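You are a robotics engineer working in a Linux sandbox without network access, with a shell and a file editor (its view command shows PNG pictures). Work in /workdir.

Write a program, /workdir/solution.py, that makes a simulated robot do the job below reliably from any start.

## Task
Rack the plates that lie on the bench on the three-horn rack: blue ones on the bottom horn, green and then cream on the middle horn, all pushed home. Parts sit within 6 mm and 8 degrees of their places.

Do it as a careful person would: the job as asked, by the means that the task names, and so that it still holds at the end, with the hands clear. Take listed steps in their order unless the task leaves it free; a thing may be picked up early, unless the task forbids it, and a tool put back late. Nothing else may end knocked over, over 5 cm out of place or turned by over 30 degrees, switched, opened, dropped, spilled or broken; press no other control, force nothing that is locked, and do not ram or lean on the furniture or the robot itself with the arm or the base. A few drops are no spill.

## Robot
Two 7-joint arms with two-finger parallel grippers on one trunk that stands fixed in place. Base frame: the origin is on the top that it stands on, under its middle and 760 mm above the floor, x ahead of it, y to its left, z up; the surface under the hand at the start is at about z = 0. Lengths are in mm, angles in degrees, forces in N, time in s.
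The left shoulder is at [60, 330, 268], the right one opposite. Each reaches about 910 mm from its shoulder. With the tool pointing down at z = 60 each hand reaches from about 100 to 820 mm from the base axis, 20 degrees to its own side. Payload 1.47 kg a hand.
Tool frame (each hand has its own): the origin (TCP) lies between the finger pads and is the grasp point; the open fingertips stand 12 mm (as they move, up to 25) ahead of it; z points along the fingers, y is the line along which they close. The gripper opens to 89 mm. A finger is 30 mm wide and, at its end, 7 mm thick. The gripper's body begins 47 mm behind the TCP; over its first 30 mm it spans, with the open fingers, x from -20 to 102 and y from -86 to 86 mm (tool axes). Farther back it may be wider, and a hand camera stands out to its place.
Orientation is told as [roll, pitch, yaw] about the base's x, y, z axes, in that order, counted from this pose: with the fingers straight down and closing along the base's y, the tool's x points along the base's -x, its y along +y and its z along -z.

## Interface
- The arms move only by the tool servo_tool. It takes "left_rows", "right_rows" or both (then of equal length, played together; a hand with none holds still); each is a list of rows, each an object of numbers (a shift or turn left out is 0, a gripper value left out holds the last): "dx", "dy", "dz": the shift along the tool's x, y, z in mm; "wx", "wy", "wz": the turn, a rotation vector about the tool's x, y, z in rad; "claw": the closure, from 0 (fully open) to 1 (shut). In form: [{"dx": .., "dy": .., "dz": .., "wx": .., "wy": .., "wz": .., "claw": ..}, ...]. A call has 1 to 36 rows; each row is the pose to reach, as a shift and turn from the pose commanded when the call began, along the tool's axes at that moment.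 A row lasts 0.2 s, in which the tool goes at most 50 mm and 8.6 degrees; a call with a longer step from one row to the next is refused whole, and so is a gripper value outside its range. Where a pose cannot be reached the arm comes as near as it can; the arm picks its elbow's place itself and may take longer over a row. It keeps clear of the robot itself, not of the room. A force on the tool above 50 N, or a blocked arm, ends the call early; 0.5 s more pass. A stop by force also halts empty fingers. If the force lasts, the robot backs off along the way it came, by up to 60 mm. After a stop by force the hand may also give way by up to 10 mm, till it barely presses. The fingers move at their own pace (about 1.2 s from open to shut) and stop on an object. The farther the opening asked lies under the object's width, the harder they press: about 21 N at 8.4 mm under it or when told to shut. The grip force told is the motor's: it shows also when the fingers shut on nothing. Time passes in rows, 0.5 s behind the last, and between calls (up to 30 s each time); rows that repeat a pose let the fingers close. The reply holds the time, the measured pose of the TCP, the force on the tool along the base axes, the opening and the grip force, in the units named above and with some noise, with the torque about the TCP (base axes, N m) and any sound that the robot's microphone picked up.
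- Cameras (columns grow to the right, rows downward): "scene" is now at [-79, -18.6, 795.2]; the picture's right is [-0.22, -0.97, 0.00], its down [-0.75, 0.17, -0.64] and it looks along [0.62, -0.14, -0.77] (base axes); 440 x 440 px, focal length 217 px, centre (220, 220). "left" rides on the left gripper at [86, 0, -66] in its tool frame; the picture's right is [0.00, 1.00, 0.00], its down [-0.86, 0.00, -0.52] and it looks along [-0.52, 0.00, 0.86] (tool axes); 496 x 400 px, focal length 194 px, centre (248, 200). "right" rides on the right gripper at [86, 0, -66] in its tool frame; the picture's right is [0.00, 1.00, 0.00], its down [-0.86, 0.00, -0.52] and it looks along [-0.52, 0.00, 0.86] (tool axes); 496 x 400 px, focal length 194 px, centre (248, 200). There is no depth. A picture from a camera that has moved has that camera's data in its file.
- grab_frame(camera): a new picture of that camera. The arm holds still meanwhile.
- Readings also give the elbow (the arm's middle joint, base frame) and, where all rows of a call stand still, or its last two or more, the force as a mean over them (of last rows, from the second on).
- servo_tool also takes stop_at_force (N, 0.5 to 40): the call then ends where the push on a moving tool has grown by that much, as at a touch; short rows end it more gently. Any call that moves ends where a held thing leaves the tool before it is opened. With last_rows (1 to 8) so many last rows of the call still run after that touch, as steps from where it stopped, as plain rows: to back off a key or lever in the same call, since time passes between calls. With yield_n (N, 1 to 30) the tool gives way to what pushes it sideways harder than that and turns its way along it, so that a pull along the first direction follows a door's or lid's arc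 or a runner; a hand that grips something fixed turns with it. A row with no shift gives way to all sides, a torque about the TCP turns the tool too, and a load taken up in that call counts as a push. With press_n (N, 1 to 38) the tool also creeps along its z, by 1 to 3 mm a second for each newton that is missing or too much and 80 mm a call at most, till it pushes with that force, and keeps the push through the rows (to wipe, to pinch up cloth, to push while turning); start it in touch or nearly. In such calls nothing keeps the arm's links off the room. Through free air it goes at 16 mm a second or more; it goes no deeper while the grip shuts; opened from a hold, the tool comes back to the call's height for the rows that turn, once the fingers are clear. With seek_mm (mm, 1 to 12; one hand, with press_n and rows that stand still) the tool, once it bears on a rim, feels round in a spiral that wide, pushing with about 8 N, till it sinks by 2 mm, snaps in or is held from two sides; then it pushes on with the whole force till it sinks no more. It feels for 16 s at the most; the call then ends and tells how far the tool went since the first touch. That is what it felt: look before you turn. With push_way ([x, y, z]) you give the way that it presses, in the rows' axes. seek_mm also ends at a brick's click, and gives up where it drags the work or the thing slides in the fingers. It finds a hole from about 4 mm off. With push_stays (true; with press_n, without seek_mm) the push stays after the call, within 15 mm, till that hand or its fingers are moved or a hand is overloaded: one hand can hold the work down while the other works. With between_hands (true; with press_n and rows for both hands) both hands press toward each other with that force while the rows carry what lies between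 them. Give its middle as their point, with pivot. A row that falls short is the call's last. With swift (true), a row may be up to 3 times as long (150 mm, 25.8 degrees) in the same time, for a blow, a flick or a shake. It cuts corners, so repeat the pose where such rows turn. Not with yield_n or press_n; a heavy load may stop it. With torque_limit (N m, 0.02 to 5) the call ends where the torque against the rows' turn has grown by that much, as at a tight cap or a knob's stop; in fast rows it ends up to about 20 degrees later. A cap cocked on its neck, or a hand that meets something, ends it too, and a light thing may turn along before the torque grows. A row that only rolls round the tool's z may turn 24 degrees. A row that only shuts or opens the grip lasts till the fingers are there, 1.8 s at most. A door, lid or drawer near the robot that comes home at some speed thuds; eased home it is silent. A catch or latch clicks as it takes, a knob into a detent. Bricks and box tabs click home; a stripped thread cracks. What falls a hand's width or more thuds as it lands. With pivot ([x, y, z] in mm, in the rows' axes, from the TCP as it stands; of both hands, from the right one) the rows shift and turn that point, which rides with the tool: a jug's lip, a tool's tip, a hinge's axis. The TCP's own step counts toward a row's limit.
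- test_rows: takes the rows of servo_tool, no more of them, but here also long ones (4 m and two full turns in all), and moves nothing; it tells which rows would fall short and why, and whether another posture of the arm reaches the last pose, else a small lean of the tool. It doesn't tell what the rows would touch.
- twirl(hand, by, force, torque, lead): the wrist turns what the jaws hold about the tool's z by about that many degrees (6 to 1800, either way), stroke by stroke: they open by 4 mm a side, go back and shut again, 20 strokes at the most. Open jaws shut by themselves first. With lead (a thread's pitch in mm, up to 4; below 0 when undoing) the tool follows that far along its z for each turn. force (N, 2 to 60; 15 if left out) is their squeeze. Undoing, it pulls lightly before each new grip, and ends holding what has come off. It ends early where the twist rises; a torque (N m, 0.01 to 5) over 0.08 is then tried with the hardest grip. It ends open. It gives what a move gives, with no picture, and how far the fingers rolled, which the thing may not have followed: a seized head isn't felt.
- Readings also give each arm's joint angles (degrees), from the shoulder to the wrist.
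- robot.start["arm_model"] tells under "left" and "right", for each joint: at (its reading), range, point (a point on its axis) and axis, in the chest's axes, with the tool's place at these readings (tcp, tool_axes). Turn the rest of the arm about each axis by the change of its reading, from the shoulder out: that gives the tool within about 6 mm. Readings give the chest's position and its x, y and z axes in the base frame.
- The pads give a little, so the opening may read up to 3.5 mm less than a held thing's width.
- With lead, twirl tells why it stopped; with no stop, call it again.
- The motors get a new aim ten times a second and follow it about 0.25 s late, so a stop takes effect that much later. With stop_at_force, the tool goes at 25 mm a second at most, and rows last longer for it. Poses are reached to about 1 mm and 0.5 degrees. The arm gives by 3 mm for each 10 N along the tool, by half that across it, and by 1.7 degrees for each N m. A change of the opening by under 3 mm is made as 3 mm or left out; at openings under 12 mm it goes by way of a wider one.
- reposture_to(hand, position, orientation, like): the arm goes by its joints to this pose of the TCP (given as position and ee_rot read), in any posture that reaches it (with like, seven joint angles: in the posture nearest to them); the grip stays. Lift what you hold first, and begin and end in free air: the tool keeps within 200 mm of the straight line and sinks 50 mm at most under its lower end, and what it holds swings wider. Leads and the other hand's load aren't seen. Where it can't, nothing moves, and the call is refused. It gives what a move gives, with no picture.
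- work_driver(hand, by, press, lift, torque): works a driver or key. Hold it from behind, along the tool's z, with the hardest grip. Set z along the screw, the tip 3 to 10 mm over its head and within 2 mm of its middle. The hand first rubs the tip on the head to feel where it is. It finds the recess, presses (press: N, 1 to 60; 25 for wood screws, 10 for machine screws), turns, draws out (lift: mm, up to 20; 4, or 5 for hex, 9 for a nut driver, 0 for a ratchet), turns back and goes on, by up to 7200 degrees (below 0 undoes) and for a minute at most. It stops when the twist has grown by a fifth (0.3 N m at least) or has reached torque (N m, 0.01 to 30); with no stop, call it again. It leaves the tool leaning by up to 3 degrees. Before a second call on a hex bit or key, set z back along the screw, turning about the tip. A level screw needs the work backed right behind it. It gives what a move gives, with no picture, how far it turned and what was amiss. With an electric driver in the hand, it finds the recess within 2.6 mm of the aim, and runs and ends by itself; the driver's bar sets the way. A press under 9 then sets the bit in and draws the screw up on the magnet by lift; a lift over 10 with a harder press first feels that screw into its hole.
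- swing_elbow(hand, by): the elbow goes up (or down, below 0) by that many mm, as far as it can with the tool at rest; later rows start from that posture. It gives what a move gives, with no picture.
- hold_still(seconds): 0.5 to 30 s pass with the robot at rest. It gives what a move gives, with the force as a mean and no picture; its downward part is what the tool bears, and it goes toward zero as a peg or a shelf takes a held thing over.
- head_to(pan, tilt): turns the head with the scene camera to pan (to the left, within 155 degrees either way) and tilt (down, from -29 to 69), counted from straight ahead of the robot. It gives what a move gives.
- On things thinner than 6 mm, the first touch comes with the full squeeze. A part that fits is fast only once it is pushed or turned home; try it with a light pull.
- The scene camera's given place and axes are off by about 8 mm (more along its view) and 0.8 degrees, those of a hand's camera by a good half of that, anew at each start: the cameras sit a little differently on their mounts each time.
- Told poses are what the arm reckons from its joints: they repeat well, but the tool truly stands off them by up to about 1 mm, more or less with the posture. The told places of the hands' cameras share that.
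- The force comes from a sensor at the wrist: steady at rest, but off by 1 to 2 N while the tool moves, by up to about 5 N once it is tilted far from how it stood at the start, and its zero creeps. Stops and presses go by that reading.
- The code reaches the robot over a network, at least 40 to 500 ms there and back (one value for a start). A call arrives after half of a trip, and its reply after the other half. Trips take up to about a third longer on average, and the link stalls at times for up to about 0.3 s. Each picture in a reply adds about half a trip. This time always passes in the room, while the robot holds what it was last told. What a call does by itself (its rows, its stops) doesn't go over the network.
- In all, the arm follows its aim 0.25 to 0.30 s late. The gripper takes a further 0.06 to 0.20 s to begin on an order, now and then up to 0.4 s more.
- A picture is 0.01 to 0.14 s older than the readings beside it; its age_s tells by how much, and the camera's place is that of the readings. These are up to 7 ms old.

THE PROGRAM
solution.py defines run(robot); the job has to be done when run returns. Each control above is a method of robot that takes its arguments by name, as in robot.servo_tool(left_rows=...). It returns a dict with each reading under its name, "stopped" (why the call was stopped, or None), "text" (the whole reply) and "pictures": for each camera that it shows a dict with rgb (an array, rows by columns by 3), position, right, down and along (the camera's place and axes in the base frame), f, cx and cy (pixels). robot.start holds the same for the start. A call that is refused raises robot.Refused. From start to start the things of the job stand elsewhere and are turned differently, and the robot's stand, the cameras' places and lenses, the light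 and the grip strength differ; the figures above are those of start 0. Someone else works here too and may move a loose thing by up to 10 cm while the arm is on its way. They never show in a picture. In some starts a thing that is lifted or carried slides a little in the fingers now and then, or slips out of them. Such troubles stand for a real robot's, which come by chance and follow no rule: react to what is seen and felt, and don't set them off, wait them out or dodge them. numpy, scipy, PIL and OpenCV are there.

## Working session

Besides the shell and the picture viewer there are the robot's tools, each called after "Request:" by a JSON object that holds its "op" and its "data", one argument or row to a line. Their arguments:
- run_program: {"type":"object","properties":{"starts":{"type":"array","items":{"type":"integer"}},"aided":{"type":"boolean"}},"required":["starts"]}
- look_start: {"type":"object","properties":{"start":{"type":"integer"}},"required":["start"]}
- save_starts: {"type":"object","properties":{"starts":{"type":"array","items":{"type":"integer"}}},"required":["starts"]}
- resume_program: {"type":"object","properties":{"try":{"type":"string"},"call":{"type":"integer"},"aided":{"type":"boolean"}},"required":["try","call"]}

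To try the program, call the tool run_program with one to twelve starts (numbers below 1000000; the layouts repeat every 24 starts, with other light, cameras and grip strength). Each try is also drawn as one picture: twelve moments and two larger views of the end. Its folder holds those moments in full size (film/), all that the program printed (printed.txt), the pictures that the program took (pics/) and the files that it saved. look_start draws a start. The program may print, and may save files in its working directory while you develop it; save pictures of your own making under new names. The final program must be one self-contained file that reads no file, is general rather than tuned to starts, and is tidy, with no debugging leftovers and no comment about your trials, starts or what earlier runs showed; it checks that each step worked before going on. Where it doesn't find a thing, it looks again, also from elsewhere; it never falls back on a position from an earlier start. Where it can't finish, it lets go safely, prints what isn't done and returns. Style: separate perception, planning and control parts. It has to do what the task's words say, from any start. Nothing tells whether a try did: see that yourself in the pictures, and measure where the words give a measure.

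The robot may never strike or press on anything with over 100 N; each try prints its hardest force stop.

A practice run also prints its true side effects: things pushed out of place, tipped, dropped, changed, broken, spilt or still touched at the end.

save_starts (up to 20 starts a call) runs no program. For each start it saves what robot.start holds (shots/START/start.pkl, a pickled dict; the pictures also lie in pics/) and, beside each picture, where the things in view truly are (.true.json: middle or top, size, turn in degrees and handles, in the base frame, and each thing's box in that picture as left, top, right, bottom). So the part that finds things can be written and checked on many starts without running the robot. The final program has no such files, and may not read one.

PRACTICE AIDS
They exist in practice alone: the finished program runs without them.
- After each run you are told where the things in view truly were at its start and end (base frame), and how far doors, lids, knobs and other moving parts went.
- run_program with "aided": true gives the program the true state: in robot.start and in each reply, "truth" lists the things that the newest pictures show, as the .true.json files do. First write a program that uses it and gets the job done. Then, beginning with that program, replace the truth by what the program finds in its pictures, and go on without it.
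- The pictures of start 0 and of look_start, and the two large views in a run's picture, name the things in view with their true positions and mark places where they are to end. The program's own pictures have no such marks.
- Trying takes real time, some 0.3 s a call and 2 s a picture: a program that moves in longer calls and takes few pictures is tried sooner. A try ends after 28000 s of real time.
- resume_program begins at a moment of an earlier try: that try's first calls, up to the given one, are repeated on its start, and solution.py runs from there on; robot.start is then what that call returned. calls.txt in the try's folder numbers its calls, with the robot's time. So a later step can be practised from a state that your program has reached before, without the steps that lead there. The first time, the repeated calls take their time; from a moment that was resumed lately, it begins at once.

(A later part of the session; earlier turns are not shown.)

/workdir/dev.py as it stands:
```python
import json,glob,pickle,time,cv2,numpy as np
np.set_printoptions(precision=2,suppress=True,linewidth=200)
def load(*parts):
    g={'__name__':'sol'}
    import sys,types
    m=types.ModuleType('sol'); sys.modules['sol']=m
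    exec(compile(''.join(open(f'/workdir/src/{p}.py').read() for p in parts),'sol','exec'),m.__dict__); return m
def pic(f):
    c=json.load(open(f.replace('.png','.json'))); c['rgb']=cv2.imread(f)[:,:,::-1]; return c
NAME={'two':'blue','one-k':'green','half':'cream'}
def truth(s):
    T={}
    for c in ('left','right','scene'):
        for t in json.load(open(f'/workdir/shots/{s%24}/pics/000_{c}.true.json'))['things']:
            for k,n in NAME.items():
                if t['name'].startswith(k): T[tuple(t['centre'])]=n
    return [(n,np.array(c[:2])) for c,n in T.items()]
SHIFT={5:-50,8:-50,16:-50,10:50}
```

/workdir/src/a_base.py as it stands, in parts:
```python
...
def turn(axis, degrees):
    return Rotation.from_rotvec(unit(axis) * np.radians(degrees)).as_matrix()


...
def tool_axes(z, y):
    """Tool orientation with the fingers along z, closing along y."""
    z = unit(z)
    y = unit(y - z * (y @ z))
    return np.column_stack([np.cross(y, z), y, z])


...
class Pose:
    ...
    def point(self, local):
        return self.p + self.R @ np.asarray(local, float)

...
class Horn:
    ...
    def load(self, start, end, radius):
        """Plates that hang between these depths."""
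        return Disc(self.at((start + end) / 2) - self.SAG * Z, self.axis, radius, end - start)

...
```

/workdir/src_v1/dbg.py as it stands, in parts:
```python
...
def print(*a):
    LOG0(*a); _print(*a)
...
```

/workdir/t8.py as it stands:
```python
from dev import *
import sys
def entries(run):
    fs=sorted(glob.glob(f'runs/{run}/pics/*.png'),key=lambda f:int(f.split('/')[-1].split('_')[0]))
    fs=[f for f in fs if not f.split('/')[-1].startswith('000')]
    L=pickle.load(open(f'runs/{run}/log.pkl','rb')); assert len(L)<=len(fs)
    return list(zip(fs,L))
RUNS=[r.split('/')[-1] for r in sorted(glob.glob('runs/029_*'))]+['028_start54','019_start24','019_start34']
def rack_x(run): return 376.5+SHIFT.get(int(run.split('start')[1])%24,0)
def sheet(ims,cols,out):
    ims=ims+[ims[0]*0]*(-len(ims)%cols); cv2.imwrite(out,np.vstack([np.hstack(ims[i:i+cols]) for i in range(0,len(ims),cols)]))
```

```bash
cd /workdir; cut -c1-250 runs/031_start112/calls.log | awk '/@@ held/{c++} c>=1 && c<=7' | head -60; grep -h '@@ rack' runs/031_*/calls.log | grep -v '(1,\|(2,\|(3,' | awk 'NR%3==0' | cut -c1-60
```

```text
@@ held blue slip [ 0.4  0.9 -0.4]
  #99 servo5 r t135.4 p[345.1,-594.8,229.8] e[4.2,-44.7,-92.3] F[-1.0,-1.8,-10.0] T[0.72,0.01,0.13] g18.9/22.3 q[-18,-30,-9,154,-63,49,-74]  
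  #100 hold_ r t136.4 p[345.2,-595.0,229.9] e[4.2,-44.7,-92.3] F[-0.9,-1.9,-10.0] T[0.71,0.02,0.12] g18.9/22.1 q[-18,-30,-9,154,-63,49,-74]  
  #101 grab_frame {'camera': 'right'}
@@ held blue slip [ 0.1  1.2 -0.9]
  #102 servo3 r t137.8 p[339.3,-594.4,230.1] e[4.3,-45.2,-92.8] F[-1.1,-1.7,-10.0] T[0.7,-0.01,0.12] g18.9/21.4 q[-18,-31,-8,155,-63,50,-74]  
  #103 servo20 r t139.8 p[329.6,-594.8,226.3] e[6.3,-45.1,-94.2] F[-1.1,-2.7,-2.3] T[0.75,0.06,0.18] g18.9/22.0 q[-19,-33,-10,158,-65,48,-73] {'stop_at_force': 12.0} STOP row 7 (right hand): the force on the tool changed by as much as 
  #104 servo7 r t141.8 p[368.0,-594.6,228.6] e[3.7,-44.9,-92.2] F[-1.2,-2.1,-9.7] T[0.7,-0.03,0.14] g18.9/22.1 q[-17,-24,-8,150,-62,49,-72]  
  #105 hold_ r t142.9 p[368.1,-594.7,229.0] e[3.9,-44.9,-92.3] F[-1.2,-2.2,-9.7] T[0.75,-0.05,0.15] g18.9/22.0 q[-17,-24,-8,150,-62,49,-72]  
  #106 grab_frame {'camera': 'right'}
@@ held blue slip [-0.4  1.6 -0.7]
  #107 servo5 r t144.7 p[345.5,-595.6,232.0] e[4.1,-44.7,-92.4] F[-1.1,-1.9,-10.0] T[0.67,-0.02,0.14] g18.9/22.1 q[-17,-30,-9,154,-62,49,-74]  
  #108 hold_ r t145.8 p[345.3,-594.8,231.8] e[4.1,-44.7,-92.3] F[-1.1,-1.9,-9.6] T[0.73,-0.02,0.14] g18.9/22.0 q[-17,-30,-9,154,-62,49,-74]  
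  #109 grab_frame {'camera': 'right'}
@@ held blue slip [-0.2  1.7 -0.9]
  #110 servo3 r t147.3 p[340.4,-596.2,231.9] e[4.1,-44.7,-92.4] F[-1.2,-2.1,-10.0] T[0.71,-0.03,0.14] g18.9/22.3 q[-18,-31,-9,155,-63,49,-75]  
  #111 servo21 r t149.5 p[329.1,-595.6,226.9] e[6.4,-44.7,-94.0] F[-0.5,-1.3,-6.0] T[0.75,-0.02,0.15] g18.9/21.0 q[-18,-34,-10,158,-65,48,-74] {'stop_at_force': 12.0} STOP row 8 (right hand): the force on the tool changed by as much as 
  #112 servo7 r t151.4 p[368.1,-594.0,232.9] e[4.0,-44.9,-92.4] F[-1.7,-2.2,-10.0] T[0.73,-0.11,0.21] g18.9/22.0 q[-16,-25,-8,150,-62,50,-73]  
  #113 hold_ r t152.5 p[368.3,-594.5,233.2] e[4.1,-44.9,-92.4] F[-1.5,-2.0,-9.8] T[0.73,-0.07,0.17] g18.9/21.8 q[-16,-25,-8,150,-62,50,-73]  
  #114 grab_frame {'camera': 'right'}
@@ held blue slip [-0.1  1.1 -1.3]
  #115 servo5 r t154.3 p[345.9,-594.9,234.2] e[4.1,-44.9,-92.5] F[-1.3,-1.9,-9.9] T[0.72,-0.04,0.16] g18.9/21.6 q[-17,-30,-9,154,-62,50,-75]  
  #116 hold_ r t155.3 p[346.2,-594.7,234.1] e[4.1,-44.9,-92.4] F[-1.4,-2.1,-9.9] T[0.73,-0.06,0.18] g18.9/22.3 q[-17,-30,-9,154,-62,50,-75]  
  #117 grab_frame {'camera': 'right'}
@@ held blue slip [ 0.   1.1 -1.3]
  #118 servo3 r t156.7 p[338.6,-595.1,234.6] e[4.2,-44.9,-92.5] F[-1.4,-2.1,-9.7] T[0.77,-0.05,0.17] g18.9/22.1 q[-17,-32,-9,155,-62,50,-75]  
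  #119 servo20 r t158.8 p[327.8,-593.8,227.5] e[6.3,-44.6,-93.9] F[-2.0,-2.1,-8.9] T[0.72,0.04,0.18] g18.9/21.6 q[-18,-34,-10,158,-64,48,-74] {'stop_at_force': 12.0} STOP row 8 (right hand): the force on the tool changed by as much as 
  #120 servo7 r t160.8 p[368.7,-594.7,237.6] e[4.2,-44.8,-92.5] F[-1.4,-2.0,-9.8] T[0.75,-0.05,0.17] g18.9/22.1 q[-16,-26,-8,150,-61,50,-74]  
  #121 hold_ r t161.8 p[369.0,-595.1,237.6] e[4.3,-44.8,-92.5] F[-1.5,-2.0,-10.0] T[0.73,-0.05,0.18] g18.9/22.4 q[-16,-25,-8,150,-61,50,-74]  
  #122 grab_frame {'camera': 'right'}
@@ held blue slip [-0.4  0.7 -2. ]
  #123 servo5 r t163.6 p[345.3,-594.5,235.9] e[4.2,-44.8,-92.5] F[-1.1,-1.8,-10.0] T[0.76,0.0,0.14] g18.9/21.9 q[-17,-30,-9,154,-62,50,-75]  
  #124 hold_ r t164.7 p[345.2,-594.1,236.1] e[4.2,-44.8,-92.5] F[-1.0,-2.2,-9.6] T[0.77,0.01,0.11] g18.9/21.9 q[-17,-30,-9,154,-62,50,-75]  
  #125 grab_frame {'camera': 'right'}
@@ rack [ 335.1 -606.8    0. ] -0.05 [(0, 132.0), (0, 158.0)
@@ rack [ 376.9 -599.3    0. ] 0.28 [(0, 132.0), (0, 158.0),
@@ rack [ 377.3 -599.5    0. ] 0.56 [(0, 132.0), (0, 158.0),
@@ rack [ 378.7 -599.7    0. ] 0.48 [(0, 132.0), (0, 158.0),
@@ rack [ 328.  -600.4    0. ] 0.51 [(0, 132.0), (0, 158.0),
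@@ rack [ 377.6 -599.5    0. ] 0.6 [(0, 132.0), (0, 158.0), 
@@ rack [ 377.7 -599.9    0. ] 0.49 [(0, 132.0), (0, 158.0),
@@ rack [ 375.4 -599.1    0. ] -0.05 [(0, 132.0), (0, 158.0)
@@ rack [ 377.4 -598.6    0. ] 0.46 [(0, 132.0), (0, 158.0),
@@ rack [ 376.2 -598.9    0. ] 0.58 [(0, 132.0), (0, 158.0),
@@ rack [ 376.8 -600.1    0. ] 0.53 [(0, 132.0), (0, 158.0),
@@ rack [ 375.2 -599.2    0. ] 0.62 [(0, 132.0), (0, 158.0),
```

```bash
cd /workdir; cat > t23.py <<'E'
from t8 import *
import re
m=load('a_base','b_sight','b_rack')
np.set_printoptions(precision=1)
for d in sorted(glob.glob('runs/031_*')):
    L=open(d+'/calls.log').read().split('\n')
    racks=[l[8:].split('[(')[0] for l in L if l.startswith('@@ rack')]
    if len(racks)<3: continue
    log=[l for l in pickle.load(open(d+'/log.pkl','rb')) if l['tag']=='band']
    held=[(l.split()[2],np.array(re.search(r'\[(.*)\]',l).group(1).split(),float)) for l in L if l.startswith('@@ held')]
    K={k.name:k for k in m.KINDS}; A={k:[] for k in K}
    if len(held)!=len(log): print(d,len(held),len(log)); continue
    for (kn,slip),l in zip(held,log):
        kind=K[kn]; tool=m.Pose(*l['pose']['right'])
        R=m.tool_axes(-m.Y-m.Z,m.X); nom=(-kind.pinch*m.turn(m.X,-5)@m.Z)@R
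        t=min((t for t in l['truth'] if 'plate' in t['name']),key=lambda t:np.linalg.norm(np.array(t['centre'])-tool.p))
        A[kn].append(tool.point(nom)+slip-t['centre'])
    print(d[-3:],racks[2],'fails',sum('not go on' in l for l in L),*[(k[0],len(a),np.mean(a,0)) for k,a in A.items() if a])
E
python3 t23.py | sed 's/array//g'
```

```text
104 [ 335.1 -606.8    0. ] -0.05  fails 0
109 [ 376.9 -599.3    0. ] 0.28  fails 0 ('b', 6, ([-0.5,  1.1, -0.1])) ('g', 8, ([-0.8,  0.9, -0.3])) ('c', 8, ([-0.3,  0.4, -0.1]))
110 [ 377.3 -599.5    0. ] 0.56  fails 3 ('b', 32, ([-0.3,  0.4, -0.9])) ('g', 10, ([ 0.1,  0.4, -0.9])) ('c', 21, ([ 0.3,  0.2, -0.4]))
111 [ 378.7 -599.7    0. ] 0.48  fails 0 ('b', 6, ([ 0.2,  0.6, -1. ])) ('g', 8, ([ 0.8,  0.4, -0.7])) ('c', 8, ([ 0.8,  0.4, -0.3]))
112 [ 328.  -600.4    0. ] 0.51  fails 9 ('b', 39, ([-0. ,  0.4, -1.1])) ('g', 90, ([ 0.2,  0.2, -0.9]))
113 [ 377.6 -599.5    0. ] 0.6  fails 0 ('b', 6, ([-0.2,  0.8, -0.6])) ('g', 8, ([ 0.4,  0.9, -0.4])) ('c', 8, ([0.3, 0.4, 0.2]))
114 [ 377.7 -599.9    0. ] 0.49  fails 1 ('b', 6, ([-0. ,  0.3, -0.4])) ('g', 25, ([ 0.2,  0.7, -0.5])) ('c', 8, ([0.8, 0.2, 0.6]))
115 [ 375.4 -599.1    0. ] -0.05  fails 1 ('b', 19, ([-0.2,  0.3, -0.8])) ('g', 8, ([-0.1,  0.4, -0.4])) ('c', 12, ([-0.1, -0.2,  0.3]))
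116 [ 377.4 -598.6    0. ] 0.46  fails 3 ('b', 19, ([ 1. ,  1.2, -1.2])) ('g', 50, ([ 0.7,  0.2, -0.7])) ('c', 10, ([ 0.7,  0.6, -0.3]))
117 [ 376.2 -598.9    0. ] 0.58  fails 6 ('b', 82, ([-0.4,  0.1, -1. ])) ('g', 16, ([-0.3,  0.3, -1.1])) ('c', 18, ([-0.1, -0.1, -0.7]))
t98 [ 376.8 -600.1    0. ] 0.53  fails 2 ('b', 32, ([-0.5, -0. , -0.5])) ('g', 14, ([-0.6,  0.2, -0.6])) ('c', 8, ([-0.1, -0.3,  0.2]))
t99 [ 375.2 -599.2    0. ] 0.62  fails 5 ('b', 71, ([-2.5, -0.5, -0.3])) ('g', 8, ([-2.2,  0.1, -0.6])) ('c', 8, ([-1.8, -0.3,  0.2]))
```

```bash
cd /workdir && cat build.sh && wc -l src/*.py && cat src/a_base.py && cat src/d_body.py
```

```text
cd /workdir; P="src/a_base.py src/b_sight.py src/b_rack.py src/c_plan.py src/c_ways.py src/d_body.py src/e_job.py"
python3 - $P <<'F'
import sys
open('solution.py','w').write('\n\n\n'.join(open(p).read().strip('\n') for p in sys.argv[1:])+'\n')
F
[ -n "$1" ] && { echo >> solution.py; cat src/dbg.py >> solution.py; for x in "$@"; do cat src/$x.py >> solution.py; done; }
python3 -c "import ast;ast.parse(open('solution.py').read())"
  243 src/a_base.py
  101 src/b_rack.py
  159 src/b_sight.py
  252 src/c_plan.py
  201 src/c_ways.py
  132 src/d_body.py
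   31 src/dbg.py
  450 src/e_job.py
   12 src/expgeo.py
    1 src/model0.py
   33 src/x_aided.py
   28 src/x_ajob.py
   20 src/x_carve.py
   29 src/x_dev.py
   16 src/x_exp.py
   35 src/x_prep.py
 1743 total
"""Rack the weight plates: blue on the bottom horn, green and then cream on the middle horn.

A plate that lies flat is lifted with one finger in its hole and one on its rim. The left hand
stands it upright, the right hand takes it over by its faces, threads it on the horn and pushes
it home with a finger on either side of the horn. Lengths are in mm, forces in N.
"""
from contextlib import suppress
from copy import copy
from dataclasses import dataclass

import cv2
import numpy as np
from scipy.ndimage import gaussian_filter1d, map_coordinates
from scipy.optimize import least_squares
from scipy.spatial.transform import Rotation

# ======================================================================================
# The parts and small geometry helpers
# ======================================================================================


@dataclass(frozen=True)
class Kind:
    """One size of plate."""
    name: str
    radius: float
    thickness: float
    weight: float
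    horn: str
    pinch: float        # how far from its middle the faces are pinched
    reach: float        # how far from its shoulder an arm can lift it
    tint: tuple         # weights of red, green and blue that set it off from the bench
    hue: tuple          # and those that set it off from a light wall, too


BLUE = Kind("blue", 95.0, 19.0, 19.6, "bottom", 74.0, 590.0, (-0.9, 0.0, 1.0), (-0.9, 0.0, 1.0))
GREEN = Kind("green", 80.0, 15.0, 9.8, "middle", 60.0, 750.0, (-0.45, 1.0, -0.45), (-0.5, 1.0, -0.5))
CREAM = Kind("cream", 67.5, 12.5, 4.9, "middle", 54.0, 750.0, (0.6, 0.2, -0.5), (0.4, 0.6, -1.0))
KINDS = (BLUE, GREEN, CREAM)        # in racking order

HOLE_RADIUS = 25.5
RIM_EDGE = 4.3                      # radius of the rim's round edges
PAD_IN_HOLE = 20.9                  # from the hole's middle to a finger pad that lies against its wall
FULL_OPENING = 89.0
CAMERA = np.array([86.0, 0.0, -66.0])      # in the tool frame

X, Y, Z = np.eye(3)
TOOL_DOWN = np.diag([-1.0, 1.0, -1.0])


def unit(v):
    v = np.asarray(v, float)
    return v / np.linalg.norm(v, axis=-1, keepdims=True)


def turn(axis, degrees):
    return Rotation.from_rotvec(unit(axis) * np.radians(degrees)).as_matrix()


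def level(degrees):
    """The level unit vector with this bearing."""
    return turn(Z, degrees) @ X


def bearing_of(v):
    return np.degrees(np.arctan2(v[1], v[0]))


def tool_axes(z, y):
    """Tool orientation with the fingers along z, closing along y."""
    z = unit(z)
    y = unit(y - z * (y @ z))
    return np.column_stack([np.cross(y, z), y, z])


def fingertip(opening):
    """How far the fingertips stand ahead of the TCP."""
    return float(np.interp(opening, [0, 20, 40, 62, 75, 89], [25.0, 25.0, 23.8, 20.6, 17.2, 12.0]))


@dataclass(frozen=True)
class Pose:
    p: np.ndarray
    R: np.ndarray

    def moved(self, shift):
        return Pose(self.p + shift, self.R)

    def back(self, distance):
        return self.moved(-distance * self.R[:, 2])

    def point(self, local):
        return self.p + self.R @ np.asarray(local, float)

    def towards(self, other, share):
        twist = Rotation.from_matrix(self.R.T @ other.R).as_rotvec()
        return Pose(self.p + share * (other.p - self.p), self.R @ Rotation.from_rotvec(share * twist).as_matrix())

    def angle_to(self, other):
        return np.degrees(Rotation.from_matrix(self.R.T @ other.R).magnitude())


def sweep(way, step, angle):
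    """The poses along a chain of poses, without its first, at most step and angle apart."""
    poses = []
    for a, b in zip(way, way[1:]):
        count = max(1, int(np.ceil(max(np.linalg.norm(b.p - a.p) / step, a.angle_to(b) / angle))))
        poses += [a.towards(b, (k + 1) / count) for k in range(count)]
    return poses


@dataclass(frozen=True)
class Disc:
    """A cylinder with round edges: a plate, a stack of plates or a horn."""
    centre: np.ndarray
    axis: np.ndarray
    radius: float
    length: float
    edge: float = RIM_EDGE

    def distance(self, points):
        along = (points - self.centre) @ self.axis
        across = np.linalg.norm(points - self.centre - along[..., None] * self.axis, axis=-1) - self.radius
        along = np.abs(along) - self.length / 2
        return np.hypot(np.maximum(along, 0), np.maximum(across, 0)) + np.minimum(np.maximum(along, across), 0)

    def outline(self, eye, count=90):
        """Points and outward normals along its silhouette, as seen from there."""
        offset = eye - self.centre
        toward = unit(offset - (offset @ self.axis) * self.axis + 1e-6 * np.cross(self.axis, [1, 2, 3]))
        beside = np.cross(self.axis, toward)
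        inner, half = self.radius - self.edge, self.length / 2 - self.edge
        angles = np.linspace(0, 2 * np.pi, count, endpoint=False)[:, None]
        radial = np.cos(angles) * toward + np.sin(angles) * beside
        points, normals = [], []
        for face in (self.axis, -self.axis):
            core = self.centre + inner * radial + half * face
            up, out = (core - eye) @ face, np.einsum("na,na->n", core - eye, radial)
            spread = np.arccos(-np.minimum(1, self.edge / np.hypot(up, out)))
            for slope in (np.arctan2(up, out) + spread, np.arctan2(up, out) - spread):
                keep = (np.cos(slope) >= 0) & (np.sin(slope) >= 0)
                normals.append((np.cos(slope)[:, None] * radial + np.sin(slope)[:, None] * face)[keep])
                points.append(core[keep] + self.edge * normals[-1])
        if offset @ toward > self.radius:
            cosine = self.radius / (offset @ toward)
            along = np.linspace(-half, half, int(count * half / (np.pi * self.radius)) + 2)[:, None]
            for side in (1, -1):
                normal = cosine * toward + side * np.sqrt(1 - cosine ** 2) * beside
                normals.append(np.tile(normal, (len(along), 1)))
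                points.append(self.centre + self.radius * normal + along * self.axis)
        return np.vstack(points), np.vstack(normals)


@dataclass(frozen=True)
class Box:
    frame: Pose
    low: np.ndarray
    high: np.ndarray

    def distance(self, points):
        local = (points - self.frame.p) @ self.frame.R
        out = np.maximum(self.low - local, local - self.high)
        return np.linalg.norm(np.maximum(out, 0), axis=-1) + np.minimum(out.max(axis=-1), 0)


@dataclass(eq=False)
class Plate:
    """A plate that lies on the bench; xy is its middle, lift how much higher it seems to lie."""
    kind: Kind
    xy: np.ndarray
    lift: float = 0.0

    @property
    def centre(self):
        return np.array([*self.xy, self.kind.thickness / 2 + self.lift])

    @property
    def disc(self):
        return Disc(self.centre, Z, self.kind.radius, self.kind.thickness)

    def is_near(self, other, distance):
        return self.kind is other.kind and np.linalg.norm(self.xy - other.xy) < distance


@dataclass
class Horn:
    tip: np.ndarray
    axis: np.ndarray        # from the post to the tip
    seat: float             # how far behind the tip the next plate's back comes to rest
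    count: int = 0          # plates racked on it

    RADIUS = 23.8
    LENGTH = 175.0          # from the tip to the post
    SAG = 2.0               # of a hanging plate's middle

    def at(self, depth):
        return self.tip - depth * self.axis

    def depth_of(self, point):
        return (self.tip - point) @ self.axis

    @property
    def disc(self):
        return Disc(self.at(self.LENGTH / 2), self.axis, self.RADIUS, self.LENGTH, edge=6.0)

    def load(self, start, end, radius):
        """Plates that hang between these depths."""
        return Disc(self.at((start + end) / 2) - self.SAG * Z, self.axis, radius, end - start)

    @property
    def left(self):
        return unit(np.cross(Z, self.axis))

    @property
    def up(self):
        return np.cross(self.axis, self.left)


class Rack:
    """Its frame lies on the bench under the horn tips, with x along the horns."""

    TIP_HEIGHT = {"bottom": 154.4, "middle": 394.3, "top": 610.0}
    SEAT = {"bottom": 132.0, "middle": 158.0, "top": 121.0}
    LOAD = {"bottom": (95.0, 115.0), "middle": (80.0, 40.0), "top": (88.0, 88.0)}     # radii before and behind that
    RISE = 3.0
    POST_TOP = np.array([-207.0, 0.0, 765.0])
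    POST_WIDTH = 74.0

    def __init__(self, xy, yaw=0.0):
        self.frame, self.yaw = Pose(np.array([*xy, 0.0]), turn(Z, yaw)), yaw
        axis = self.frame.R @ turn(Y, -self.RISE) @ X
        self.horns = {name: Horn(self.frame.point([0, 0, z]), axis, self.SEAT[name])
                      for name, z in self.TIP_HEIGHT.items()}


class Setback(Exception):
    """A step did not work out."""


class OutOfReach(Setback):
    """An arm has no way to do a step."""


# ======================================================================================
# Control: the robot's motions
# ======================================================================================

OTHER = {"left": "right", "right": "left"}


class Body:
    """The robot's controls in terms of poses, with the latest readings."""

    ROWS = 36
    HOP = 50.0              # most degrees that a joint turns in one change of posture

    def __init__(self, robot):
        self.robot, self.reading = robot, dict(robot.start)
        self.arms = {hand: Arm(robot.start, hand) for hand in OTHER}
        self.room = Room()
        self.rng = np.random.default_rng(0)

    def pose(self, hand):
        R = Rotation.from_euler("xyz", self.reading[f"{hand}_ee_rot"], degrees=True).as_matrix() @ TOOL_DOWN
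        return Pose(np.array(self.reading[f"{hand}_position"]), R)

    def joints(self, hand):
        return np.array(self.reading[f"{hand}_joint angles"])

    def opening(self, hand):
        return self.reading[f"{hand}_finger_gap"]

    def force(self, hand):
        return np.array(self.reading[f"{hand}_contact_force"])

    def squeezing(self, hand):
        return self.reading[f"{hand}_grip_force"] > 4

    def lost_touch(self):
        """Whether the last call ended because a thing came away from the fingers."""
        return "left the tool" in (self.reading["stopped"] or "")

    def picture(self, camera):
        return self.robot.grab_frame(camera=camera)["pictures"][camera]

    def turn_head(self, pan, tilt):
        self.reading.update(self.robot.head_to(pan=pan, tilt=tilt))

    def rest(self, seconds=0.5):
        self.reading.update(self.robot.hold_still(seconds=seconds))

    def _play(self, hand, rows, **options):
        """Plays the rows; tells whether they ran to their end."""
        try:
            self.reading.update(self.robot.servo_tool(**{f"{hand}_rows": rows}, **options))
        except self.robot.Refused as refusal:
            raise Setback(f"a move of the {hand} hand was refused ({refusal})") from refusal
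        return not self.reading["stopped"]

    def _rows(self, hand, poses):
        now = self.pose(hand)
        return [dict(zip(("dx", "dy", "dz", "wx", "wy", "wz"),
                         map(float, [*(pose.p - now.p) @ now.R, *Rotation.from_matrix(now.R.T @ pose.R).as_rotvec()])))
                for pose in poses]

    def grip(self, hand, opening):
        """Opens or shuts the fingers to this width; 0 squeezes."""
        return self._play(hand, [{"claw": float(np.clip(1 - opening / FULL_OPENING, 0, 1))}] * 2)

    def glide(self, hand, way, speed=150.0, **options):
        """Takes the tool through these poses with a soft start and stop; tells whether it got there."""
        step = speed * 0.2
        ahead = sweep([self.pose(hand)] + list(way), step / 4, min(8.0, step / 5) / 4)
        while ahead:
            most = 4 * (self.ROWS - 6)
            count = int(np.ceil(len(ahead) / np.ceil(len(ahead) / most)))
            part, ahead = ahead[:count], ahead[count:]
            picks, at = [], 0
            while at < count:
                at += min(4, len(picks) + 1, max(1, int(np.sqrt(2 * (count - at)))), count - at)
                picks.append(part[at - 1])
            if not self._play(hand, self._rows(hand, picks), **options):
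                return False
        return True

    def feel(self, hand, way, force, speed=25.0):
        """Goes slowly through these poses until the push has grown by this force; tells whether it did."""
        way = [self.pose(hand)] + list(way)
        length = sum(np.linalg.norm(b.p - a.p) for a, b in zip(way, way[1:]))
        ahead = sweep(way, np.clip(length / (self.ROWS - len(way)), speed * 0.2, 40), 7.0)
        return not all(self._play(hand, self._rows(hand, ahead[at:at + self.ROWS]), stop_at_force=float(force))
                       for at in range(0, len(ahead), self.ROWS))

    def nudge(self, hand, shift):
        """Shifts the tool's aim a little, on top of whatever it presses with, and lets it settle."""
        local = shift @ self.pose(hand).R
        return self._play(hand, [dict(zip(("dx", "dy", "dz"), map(float, share * local))) for share in (0.5, 1, 1, 1)])

    def _hop(self, hand, q):
        pose = self.arms[hand].pose(q)
        angles = Rotation.from_matrix(pose.R @ TOOL_DOWN).as_euler("xyz", degrees=True)
        self.reading.update(self.robot.reposture_to(hand=hand, position=pose.p.tolist(),
                                                    orientation=angles.tolist(), like=q.tolist()))

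    def _repose(self, hand, path):
        """Takes the arm through these postures by its joints; tells whether it kept to them."""
        for a, b in zip(path, path[1:]):
            for q in np.linspace(a, b, int(np.ceil(np.abs(b - a).max() / self.HOP)) + 1)[1:]:
                before = self.joints(hand)
                try:
                    self._hop(hand, q)
                    if self.reading["stopped"]:
                        self._hop(hand, before)
                        raise Setback(f"something blocks the {hand} arm")
                except self.robot.Refused:
                    return False
                planned, reached = self.arms[hand].balls(np.array([q, self.joints(hand)]), Arm.hand_balls(0))[0]
                if np.linalg.norm(planned - reached, axis=1).max() > 25:
                    return False
        return True

    def approach(self, hand, ways, hand_margin=10.0):
        """Brings the empty hand to the start of the handiest of these ways, in a posture that can follow it."""
        for _ in range(5):
            planner = Planner(self.arms[hand], self.room, self.arms[OTHER[hand]], self.joints(OTHER[hand]),
                              self.opening(hand), self.rng, hand_margin)
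            choice = planner.choose(ways, self.joints(hand))
            if choice is None:
                raise OutOfReach(f"the {hand} arm has no free way")
            way, path = choice
            if self._repose(hand, path) and np.isfinite(planner.rate(self.joints(hand)[None], way, slack=7)[0]):
                return way
        raise Setback(f"the {hand} arm did not come to its posture")
```

```bash
cd /workdir && cat src/e_job.py
```

```text
# ======================================================================================
# Control: looking round
# ======================================================================================


class Scout:
    """Takes the cameras to where they see, and keeps their mounts and the rack's place."""

    def __init__(self, body):
        self.body = body
        self.mounts = {camera: np.zeros(6) for camera in ("left", "right", "scene")}
        self.rack = None

    def view(self, camera, above_fingers=True):
        return View(self.body.picture(camera), self.mounts[camera], above_fingers and camera != "scene")

    def views_from(self, hand, poses):
        """Views from those of these poses that the hand can reach."""
        views = []
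        for pose in poses:
            with suppress(OutOfReach):
                self.body.approach(hand, [[pose]])
                self.body.rest()
                views.append(self.view(hand))
        return views

    def park(self):
        """Takes both hands, open, to their lookouts over the bench."""
        for hand in OTHER:
            now = self.body.pose(hand)
            if np.linalg.norm(now.p - LOOKOUT[hand].p) > 10 or now.angle_to(LOOKOUT[hand]) > 5:
                self.body.approach(hand, [[LOOKOUT[hand]]])
            if self.body.opening(hand) < 25:
                self.body.grip(hand, FULL_OPENING)

    def set_rack(self, rack, spare=0.0):
        self.rack, self.body.room = rack, Room(rack, spare)

    def rough_views(self):
        """Sets of views in which to seek the rack: by the head, and then by the left hand."""
        for pan in (-60, -85, -35):
            views = []
            for tilt in (25, 55):
                self.body.turn_head(pan, tilt)
                views.append(self.view("scene"))
            yield views
        yield from ([view] for view in self.views_from("left", FAR_SIGHTINGS))

    def locate_rack(self):
        rack = next(filter(None, map(find_rack, self.rough_views())), None)
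        if rack is None:
            raise Setback("the rack is not to be seen")
        self.set_rack(rack, spare=12)

    def calibrate_hands(self):
        for hand in OTHER:
            views = self.views_from(hand, CALIBRATION_POSES[hand] + [LOOKOUT[hand]])
            for leeway in (25.0, 3.0):
                self.mounts[hand][:] = calibrate(views, leeway)

    def measure_rack(self):
        views = []
        for sightings, reaches, spare in ((top_sightings, (20, 14, 9, 5, 3), 4), (horn_sightings, (6, 3, 2), 0)):
            new = self.views_from("right", sightings(self.rack))
            if not new:
                raise Setback("the right hand cannot look at the rack")
            views += new
            rack, agreement = fit_rack(views, self.rack, reaches, CALIBRATED_MOUNT)
            if agreement < 0.45:
                raise Setback("the rack does not show where it was thought to stand")
            self.set_rack(rack, spare)

    def prepare(self):
        self.locate_rack()
        self.park()
        self.calibrate_hands()
        self.measure_rack()

    def survey(self, thorough=False):
        """The plates on the bench, each as the nearest camera sees it."""
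        self.park()
        views = [self.view(hand) for hand in OTHER]
        if thorough:
            for hand in OTHER:
                views += self.views_from(hand, SEARCH_POSES[hand])
                self.park()
        seen = [(np.linalg.norm(plate.centre - view.eye().p), plate) for view in views for plate in find_plates(view)]
        plates = []
        for _, plate in sorted(seen, key=lambda item: item[0]):
            if not any(plate.is_near(known, 40) for known in plates):
                plates.append(plate)
        return plates

    def offset_of(self, plate, hand):
        """Looks from close by how far the plate lies from where it was thought to be."""
        same = [seen for seen in find_plates(self.view(hand)) if seen.is_near(plate, 20)]
        if not same:
            raise Setback(f"the {plate.kind.name} plate is not where it was")
        return same[0].centre - plate.centre

    def plate_in_hand(self, kind):
        """Looks where the middle of the pinched plate is, in the right tool's frame."""
        self.body.rest()
        tool = self.body.pose("right")
        centre = find_held_plate(self.view("right", above_fingers=False), kind, tool.point(pinched_middle(kind)),
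                                 tool.R[:, 1])
        if centre is None:
            raise Setback("the plate does not show between the fingers")
        return (centre - tool.p) @ tool.R


# ======================================================================================
# Control: handling one plate
# ======================================================================================


@dataclass
class Hold:
    """What a hand holds, and the poses through which it has come with it."""
    kind: Kind
    by_ring: bool
    trail: list

    @property
    def width(self):
        return ring_width(self.kind) if self.by_ring else self.kind.thickness


class Hands:
    """The steps that take a plate from the bench to its place, and back if they fail."""

    def __init__(self, body, scout):
        self.body, self.scout = body, scout
        self.holds = {}
        self.engaged = set()        # hands whose fingers are at a plate
        self.presented = []         # the left hand's last trail to the handover

    # ---- holding and carrying

    def holding(self, hand):
        hold = self.holds.get(hand)
        if hold and not -4.5 < self.body.opening(hand) - hold.width < 3.0:
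            del self.holds[hand]
        return self.holds.get(hand)

    def check_hold(self, hand):
        if not self.holding(hand):
            raise Setback(f"the {hand} hand does not hold the plate")

    def seize(self, hand, kind, by_ring, pose, speed):
        """Slides the open fingers to this pose and shuts them on the plate."""
        self.engaged.add(hand)
        if self.body.feel(hand, [pose], 5.5, speed):
            raise Setback(f"a finger of the {hand} hand met something")
        self.body.grip(hand, 0)
        self.holds[hand] = Hold(kind, by_ring, [pose])
        self.check_hold(hand)

    def withdraw(self, hand, distance=80.0):
        """Lets go of what is between the fingers and backs them out."""
        body = self.body
        if body.opening(hand) > 3 and body.squeezing(hand):
            body.grip(hand, body.opening(hand) + 18)
        self.holds.pop(hand, None)
        body.glide(hand, [body.pose(hand).back(distance)], 80)
        self.engaged.discard(hand)

    def carry(self, hand, way, speed):
        body = self.body
        for pose in way:
            for _ in range(3):
                arrived, slid = body.glide(hand, [pose], speed), body.lost_touch()
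                if not arrived:
                    body.rest(1.0)
                self.check_hold(hand)
                if not slid:
                    break
            if not arrived or np.linalg.norm(body.pose(hand).p - pose.p) > 20:
                raise Setback(f"the {hand} hand was held up on its way")
            self.holds[hand].trail.append(pose)

    def lower(self, hand, grip):
        """Lowers a plate held by its ring until it rests; tells whether that is on the bench."""
        self.body.feel(hand, [grip], self.holds[hand].kind.weight + 6, 20)
        return self.body.pose(hand).p[2] < grip.p[2] + 8

    # ---- from the bench

    def check_reach(self, hand, plate):
        if np.linalg.norm(plate.xy - self.body.arms[hand].shoulder[:2]) > plate.kind.reach:
            raise OutOfReach("the plate is too far to be lifted")

    def lift(self, hand, plate, grip, lifted):
        """From over the plate: looks where just it lies, grips its ring and lifts it."""
        self.body.grip(hand, ring_opening(plate.kind))
        offset = self.scout.offset_of(plate, hand)
        self.body.glide(hand, [grip.moved(offset + 32 * Z)])
        self.seize(hand, plate.kind, True, grip.moved(offset), 15)
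        self.carry(hand, [lifted.moved(offset)], 80)

    def drag(self, hand, plate, others):
        """Draws the plate a little way by its hole."""
        body = self.body
        body.grip(hand, 0)
        _, hook, drawn, _ = body.approach(hand, [
            dragging_way(plate, others, body.room, body.arms[hand].shoulder, self.scout.rack, lean, flip)
            for lean in (5, 15, 25, 35) for flip in (1, -1)])
        offset = self.scout.offset_of(plate, hand)
        body.glide(hand, [hook.moved(offset + 32 * Z)])
        self.engaged.add(hand)
        if body.feel(hand, [hook.moved(offset)], 5.5, 15):
            raise Setback("the fingers missed the hole")
        body.feel(hand, [drawn.moved(offset)], plate.kind.weight + 15, 15)
        self.withdraw(hand, 70)

    def ferry(self, hand, plate, others):
        """Carries the plate to where the left hand can lift it."""
        body = self.body
        self.check_reach(hand, plate)
        track = ferrying_track(plate, others, body.room, np.array([arm.shoulder for arm in body.arms.values()]))
        _, _, grip, lifted, *carried, down, _ = body.approach(hand, [
            ferrying_way(plate.kind, track, bearing, flip, body.arms[hand].shoulder, self.scout.rack)
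            for bearing in free_bearings(plate, others, body.room) for flip in (1, -1)])
        self.lift(hand, plate, grip, lifted)
        self.carry(hand, carried, 150)
        if not self.lower(hand, down):
            raise Setback("the plate came down on something")
        self.withdraw(hand, 90)

    def bring_nearer(self, plate, others):
        hand = min(OTHER, key=lambda name: np.linalg.norm(self.body.arms[name].shoulder[:2] - plate.xy))
        try:
            self.ferry(hand, plate, others)
        except OutOfReach:
            self.drag(hand, plate, others)

    def present(self, plate, others):
        """The left hand lifts the plate and stands it upright."""
        body = self.body
        self.check_reach("left", plate)
        _, grip, lifted, flat, upright, _ = body.approach("left", [
            lifting_way(plate, bearing, flip) for bearing in free_bearings(plate, others, body.room) for flip in (1, -1)])
        self.lift("left", plate, grip, lifted)
        self.carry("left", [flat], 150)
        self.carry("left", [upright], 120)
        self.presented = self.holds["left"].trail

    # ---- to the horn

    def hang(self, kind, horn):
        """The right hand pinches the presented plate, takes it over and hangs it on the horn."""
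        body = self.body
        body.grip("right", 50)
        _, take, *carried = body.approach("right", [hanging_way(kind, horn)], hand_margin=-10)[:5]
        self.check_hold("left")
        body.glide("right", [take.back(80)])
        self.seize("right", kind, False, take, 25)
        self.withdraw("left", 90)
        self.carry("right", carried, 130)
        self.thread(kind, horn)
        self.withdraw("right")
        body.glide("right", [body.pose("right").moved(70 * horn.axis)], 100)

    def thread(self, kind, horn):
        """Threads the pinched plate on the horn; where it catches, it tries again where the horn pushed it."""
        body, R, aside = self.body, pinch(kind, horn.tip, horn.axis).R, np.zeros(3)

        def with_middle_at(depth):
            return Pose(horn.at(depth) + aside - R @ held, R)

        for _ in range(6):
            for gap, speed in ((12, 50), (6, 30)):
                self.check_hold("right")
                held = self.scout.plate_in_hand(kind)
                idle = body.force("right")
                body.glide("right", [with_middle_at(-kind.thickness / 2 - gap)], speed)
            body.feel("right", [with_middle_at(threading_depth(horn))], 12, 12)
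            if horn.depth_of(body.pose("right").point(held)) > kind.thickness / 2 + 6:
                return
            push = body.force("right") - idle
            push -= (push @ horn.axis) * horn.axis
            aside += 2.0 * push / max(np.linalg.norm(push), 1.5)
            body.glide("right", [with_middle_at(-STANDOFF)], 50)
        raise Setback("the plate does not go on the horn")

    def push(self, kind, horn, depth, slack):
        """Pushes the plate's face to this depth, at the last in small steps, or until it bears within slack of it.

        Returns the depth reached and the greatest load."""
        body = self.body
        before, astride, _ = body.approach("right", [pushing_way(kind, horn)], hand_margin=-np.inf)
        body.glide("right", [before])
        body.rest()
        idle, most = body.force("right"), 0.0
        body.feel("right", [astride], 10)
        for _ in range(50):
            reached = horn.depth_of(body.pose("right").point(PUSH_POINT))
            short, load = depth - reached, (body.force("right") - idle) @ horn.axis
            most = max(most, load)
            if short < 0 or load > (0.7 * kind.weight + 8 if short < slack else 38):
                break
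            if short > slack + 12 and load < 20:
                body.glide("right", [pushing(kind, horn, depth - slack - 2)], 40)
            else:
                give = 0.25 * max(0.0, 0.5 * kind.weight - load)
                body.nudge("right", -min(2.0, max(0.4, 0.6 * short) + give) * horn.axis)
        body.glide("right", [astride, before], 120)
        return reached, most

    def push_home(self, kind, horn):
        """Pushes the plate along the horn; tells whether it came home.

        The first plate on a horn goes on until it bears, which tells where the others belong. These are brought to
        within a fraction of a millimetre of the stack, so that the hand does not squeeze it."""
        self.body.grip("right", PUSH_OPENING)
        self.body.room.solids.append(horn.load(15, horn.seat, kind.radius))
        home = horn.seat - kind.thickness
        aim, slack, tolerance = (home - 0.3 - 0.45 * horn.count, 1.5, 1.5) if horn.count else (home + 8, 14.0, 12.0)
        for _ in range(3):
            reached, load = self.push(kind, horn, aim, slack)
            if load < 0.25 * kind.weight:
                raise Setback("the plate is not on the horn")
            if reached > aim - tolerance:
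                break
        horn.seat = home if horn.count and reached > aim - tolerance else reached
        horn.count += 1
        self.scout.set_rack(self.scout.rack)
        return reached > aim - tolerance

    # ---- back to the bench

    def hand_back(self):
        """The right hand brings its plate back to the handover, where the left takes it by its ring again."""
        hold = self.holds["right"]
        if not self.holding("left"):
            held = pinched_middle(hold.kind)
            with suppress(Setback):
                held = self.scout.plate_in_hand(hold.kind)
            take, *carried = hold.trail
            self.carry("right", carried[::-1] + [Pose(HANDOVER - take.R @ held, take.R)], 100)
            self.seize("left", hold.kind, True, self.presented[-1], 25)
            self.holds["left"].trail = self.presented
        self.withdraw("right", 110)

    def clear(self):
        """Lays down what the hands hold where it was taken from, and backs the fingers out."""
        self.body.rest(1.0)
        if self.holding("right") and not self.holds["right"].by_ring:
            self.hand_back()
        for hand in ("right", "left"):
            if self.holding(hand):
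                grip, *carried = self.holds[hand].trail
                self.carry(hand, carried[::-1], 100)
                self.lower(hand, grip)
            if hand in self.engaged:
                self.withdraw(hand)


# ======================================================================================
# The job
# ======================================================================================


class Job:
    """Racks the plates kind by kind, and keeps count."""

    ROUNDS = 70             # of looking and moving a plate
    TRIES = 4               # at a plate that lies in one place

    def __init__(self, robot):
        self.body = Body(robot)
        self.scout = Scout(self.body)
        self.hands = Hands(self.body, self.scout)
        self.plates, self.failures, self.faults = [], [], []
        self.racked, self.total = dict.fromkeys(KINDS, 0), dict.fromkeys(KINDS, 0)

    def persist(self, step, tries=3):
        for remaining in reversed(range(tries)):
            try:
                return step()
            except Setback as setback:
                if not remaining:
                    raise
                print(f"Trying again: {setback}.")

    def lying(self, kind):
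        return [plate for plate in self.plates if plate.kind is kind]

    def survey(self, thorough=False):
        self.plates = self.persist(lambda: self.scout.survey(thorough))
        for kind in KINDS:
            self.total[kind] = max(self.total[kind], self.racked[kind] + len(self.lying(kind)))

    def next_plate(self, kind):
        """The handiest plate of this kind that is still worth a try, or None."""
        self.survey()
        if not self.lying(kind) and self.racked[kind] < max(1, self.total[kind]):
            self.survey(thorough=True)
        shoulder = self.body.arms["left"].shoulder[:2]
        options = [(sum(plate.is_near(failed, 25) for failed in self.failures), np.linalg.norm(plate.xy - shoulder), plate)
                   for plate in self.lying(kind)]
        tries, _, plate = min(options, key=lambda option: option[:2], default=(self.TRIES, 0, None))
        return plate if tries < self.TRIES else None

    def advance(self, plate):
        """Racks the plate, or brings it nearer if the left hand cannot lift it where it lies."""
        kind, horn = plate.kind, self.scout.rack.horns[plate.kind.horn]
        others = [other for other in self.plates if other is not plate]
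        try:
            self.hands.present(plate, others)
        except OutOfReach:
            self.hands.bring_nearer(plate, others)
            return
        self.hands.hang(kind, horn)
        if not self.hands.push_home(kind, horn):
            self.faults.append(f"a {kind.name} plate is on its horn but not home")
        self.racked[kind] += 1

    def work(self):
        self.persist(self.scout.prepare)
        rounds = iter(range(self.ROUNDS))
        for kind in KINDS:
            if any(self.lying(earlier) for earlier in KINDS[:KINDS.index(kind)] if earlier.horn == kind.horn):
                raise Setback(f"the {kind.name} plates have to wait for those that go on before them")
            for _, plate in zip(rounds, iter(lambda: self.next_plate(kind), None)):
                try:
                    self.advance(plate)
                except Setback as setback:
                    print(f"Starting over: {setback}.")
                    self.failures.append(plate)
                    self.persist(self.hands.clear)

    def report(self):
        self.faults += [f"{self.total[kind] - self.racked[kind]} of the {kind.name} plates not racked"
                        for kind in KINDS if self.racked[kind] < self.total[kind]]
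        self.faults += [f"no {kind.name} plate was found" for kind in KINDS if not self.total[kind]]
        counts = ", ".join(f"{self.racked[kind]} {kind.name}" for kind in KINDS)
        print(f"Racked {counts}." + "".join(f"\nNot done: {fault}." for fault in self.faults))


def run(robot):
    job = Job(robot)
    try:
        job.work()
    except Setback as setback:
        job.faults.append(str(setback))
        with suppress(Setback):
            job.hands.clear()
            job.scout.park()
    job.report()
```

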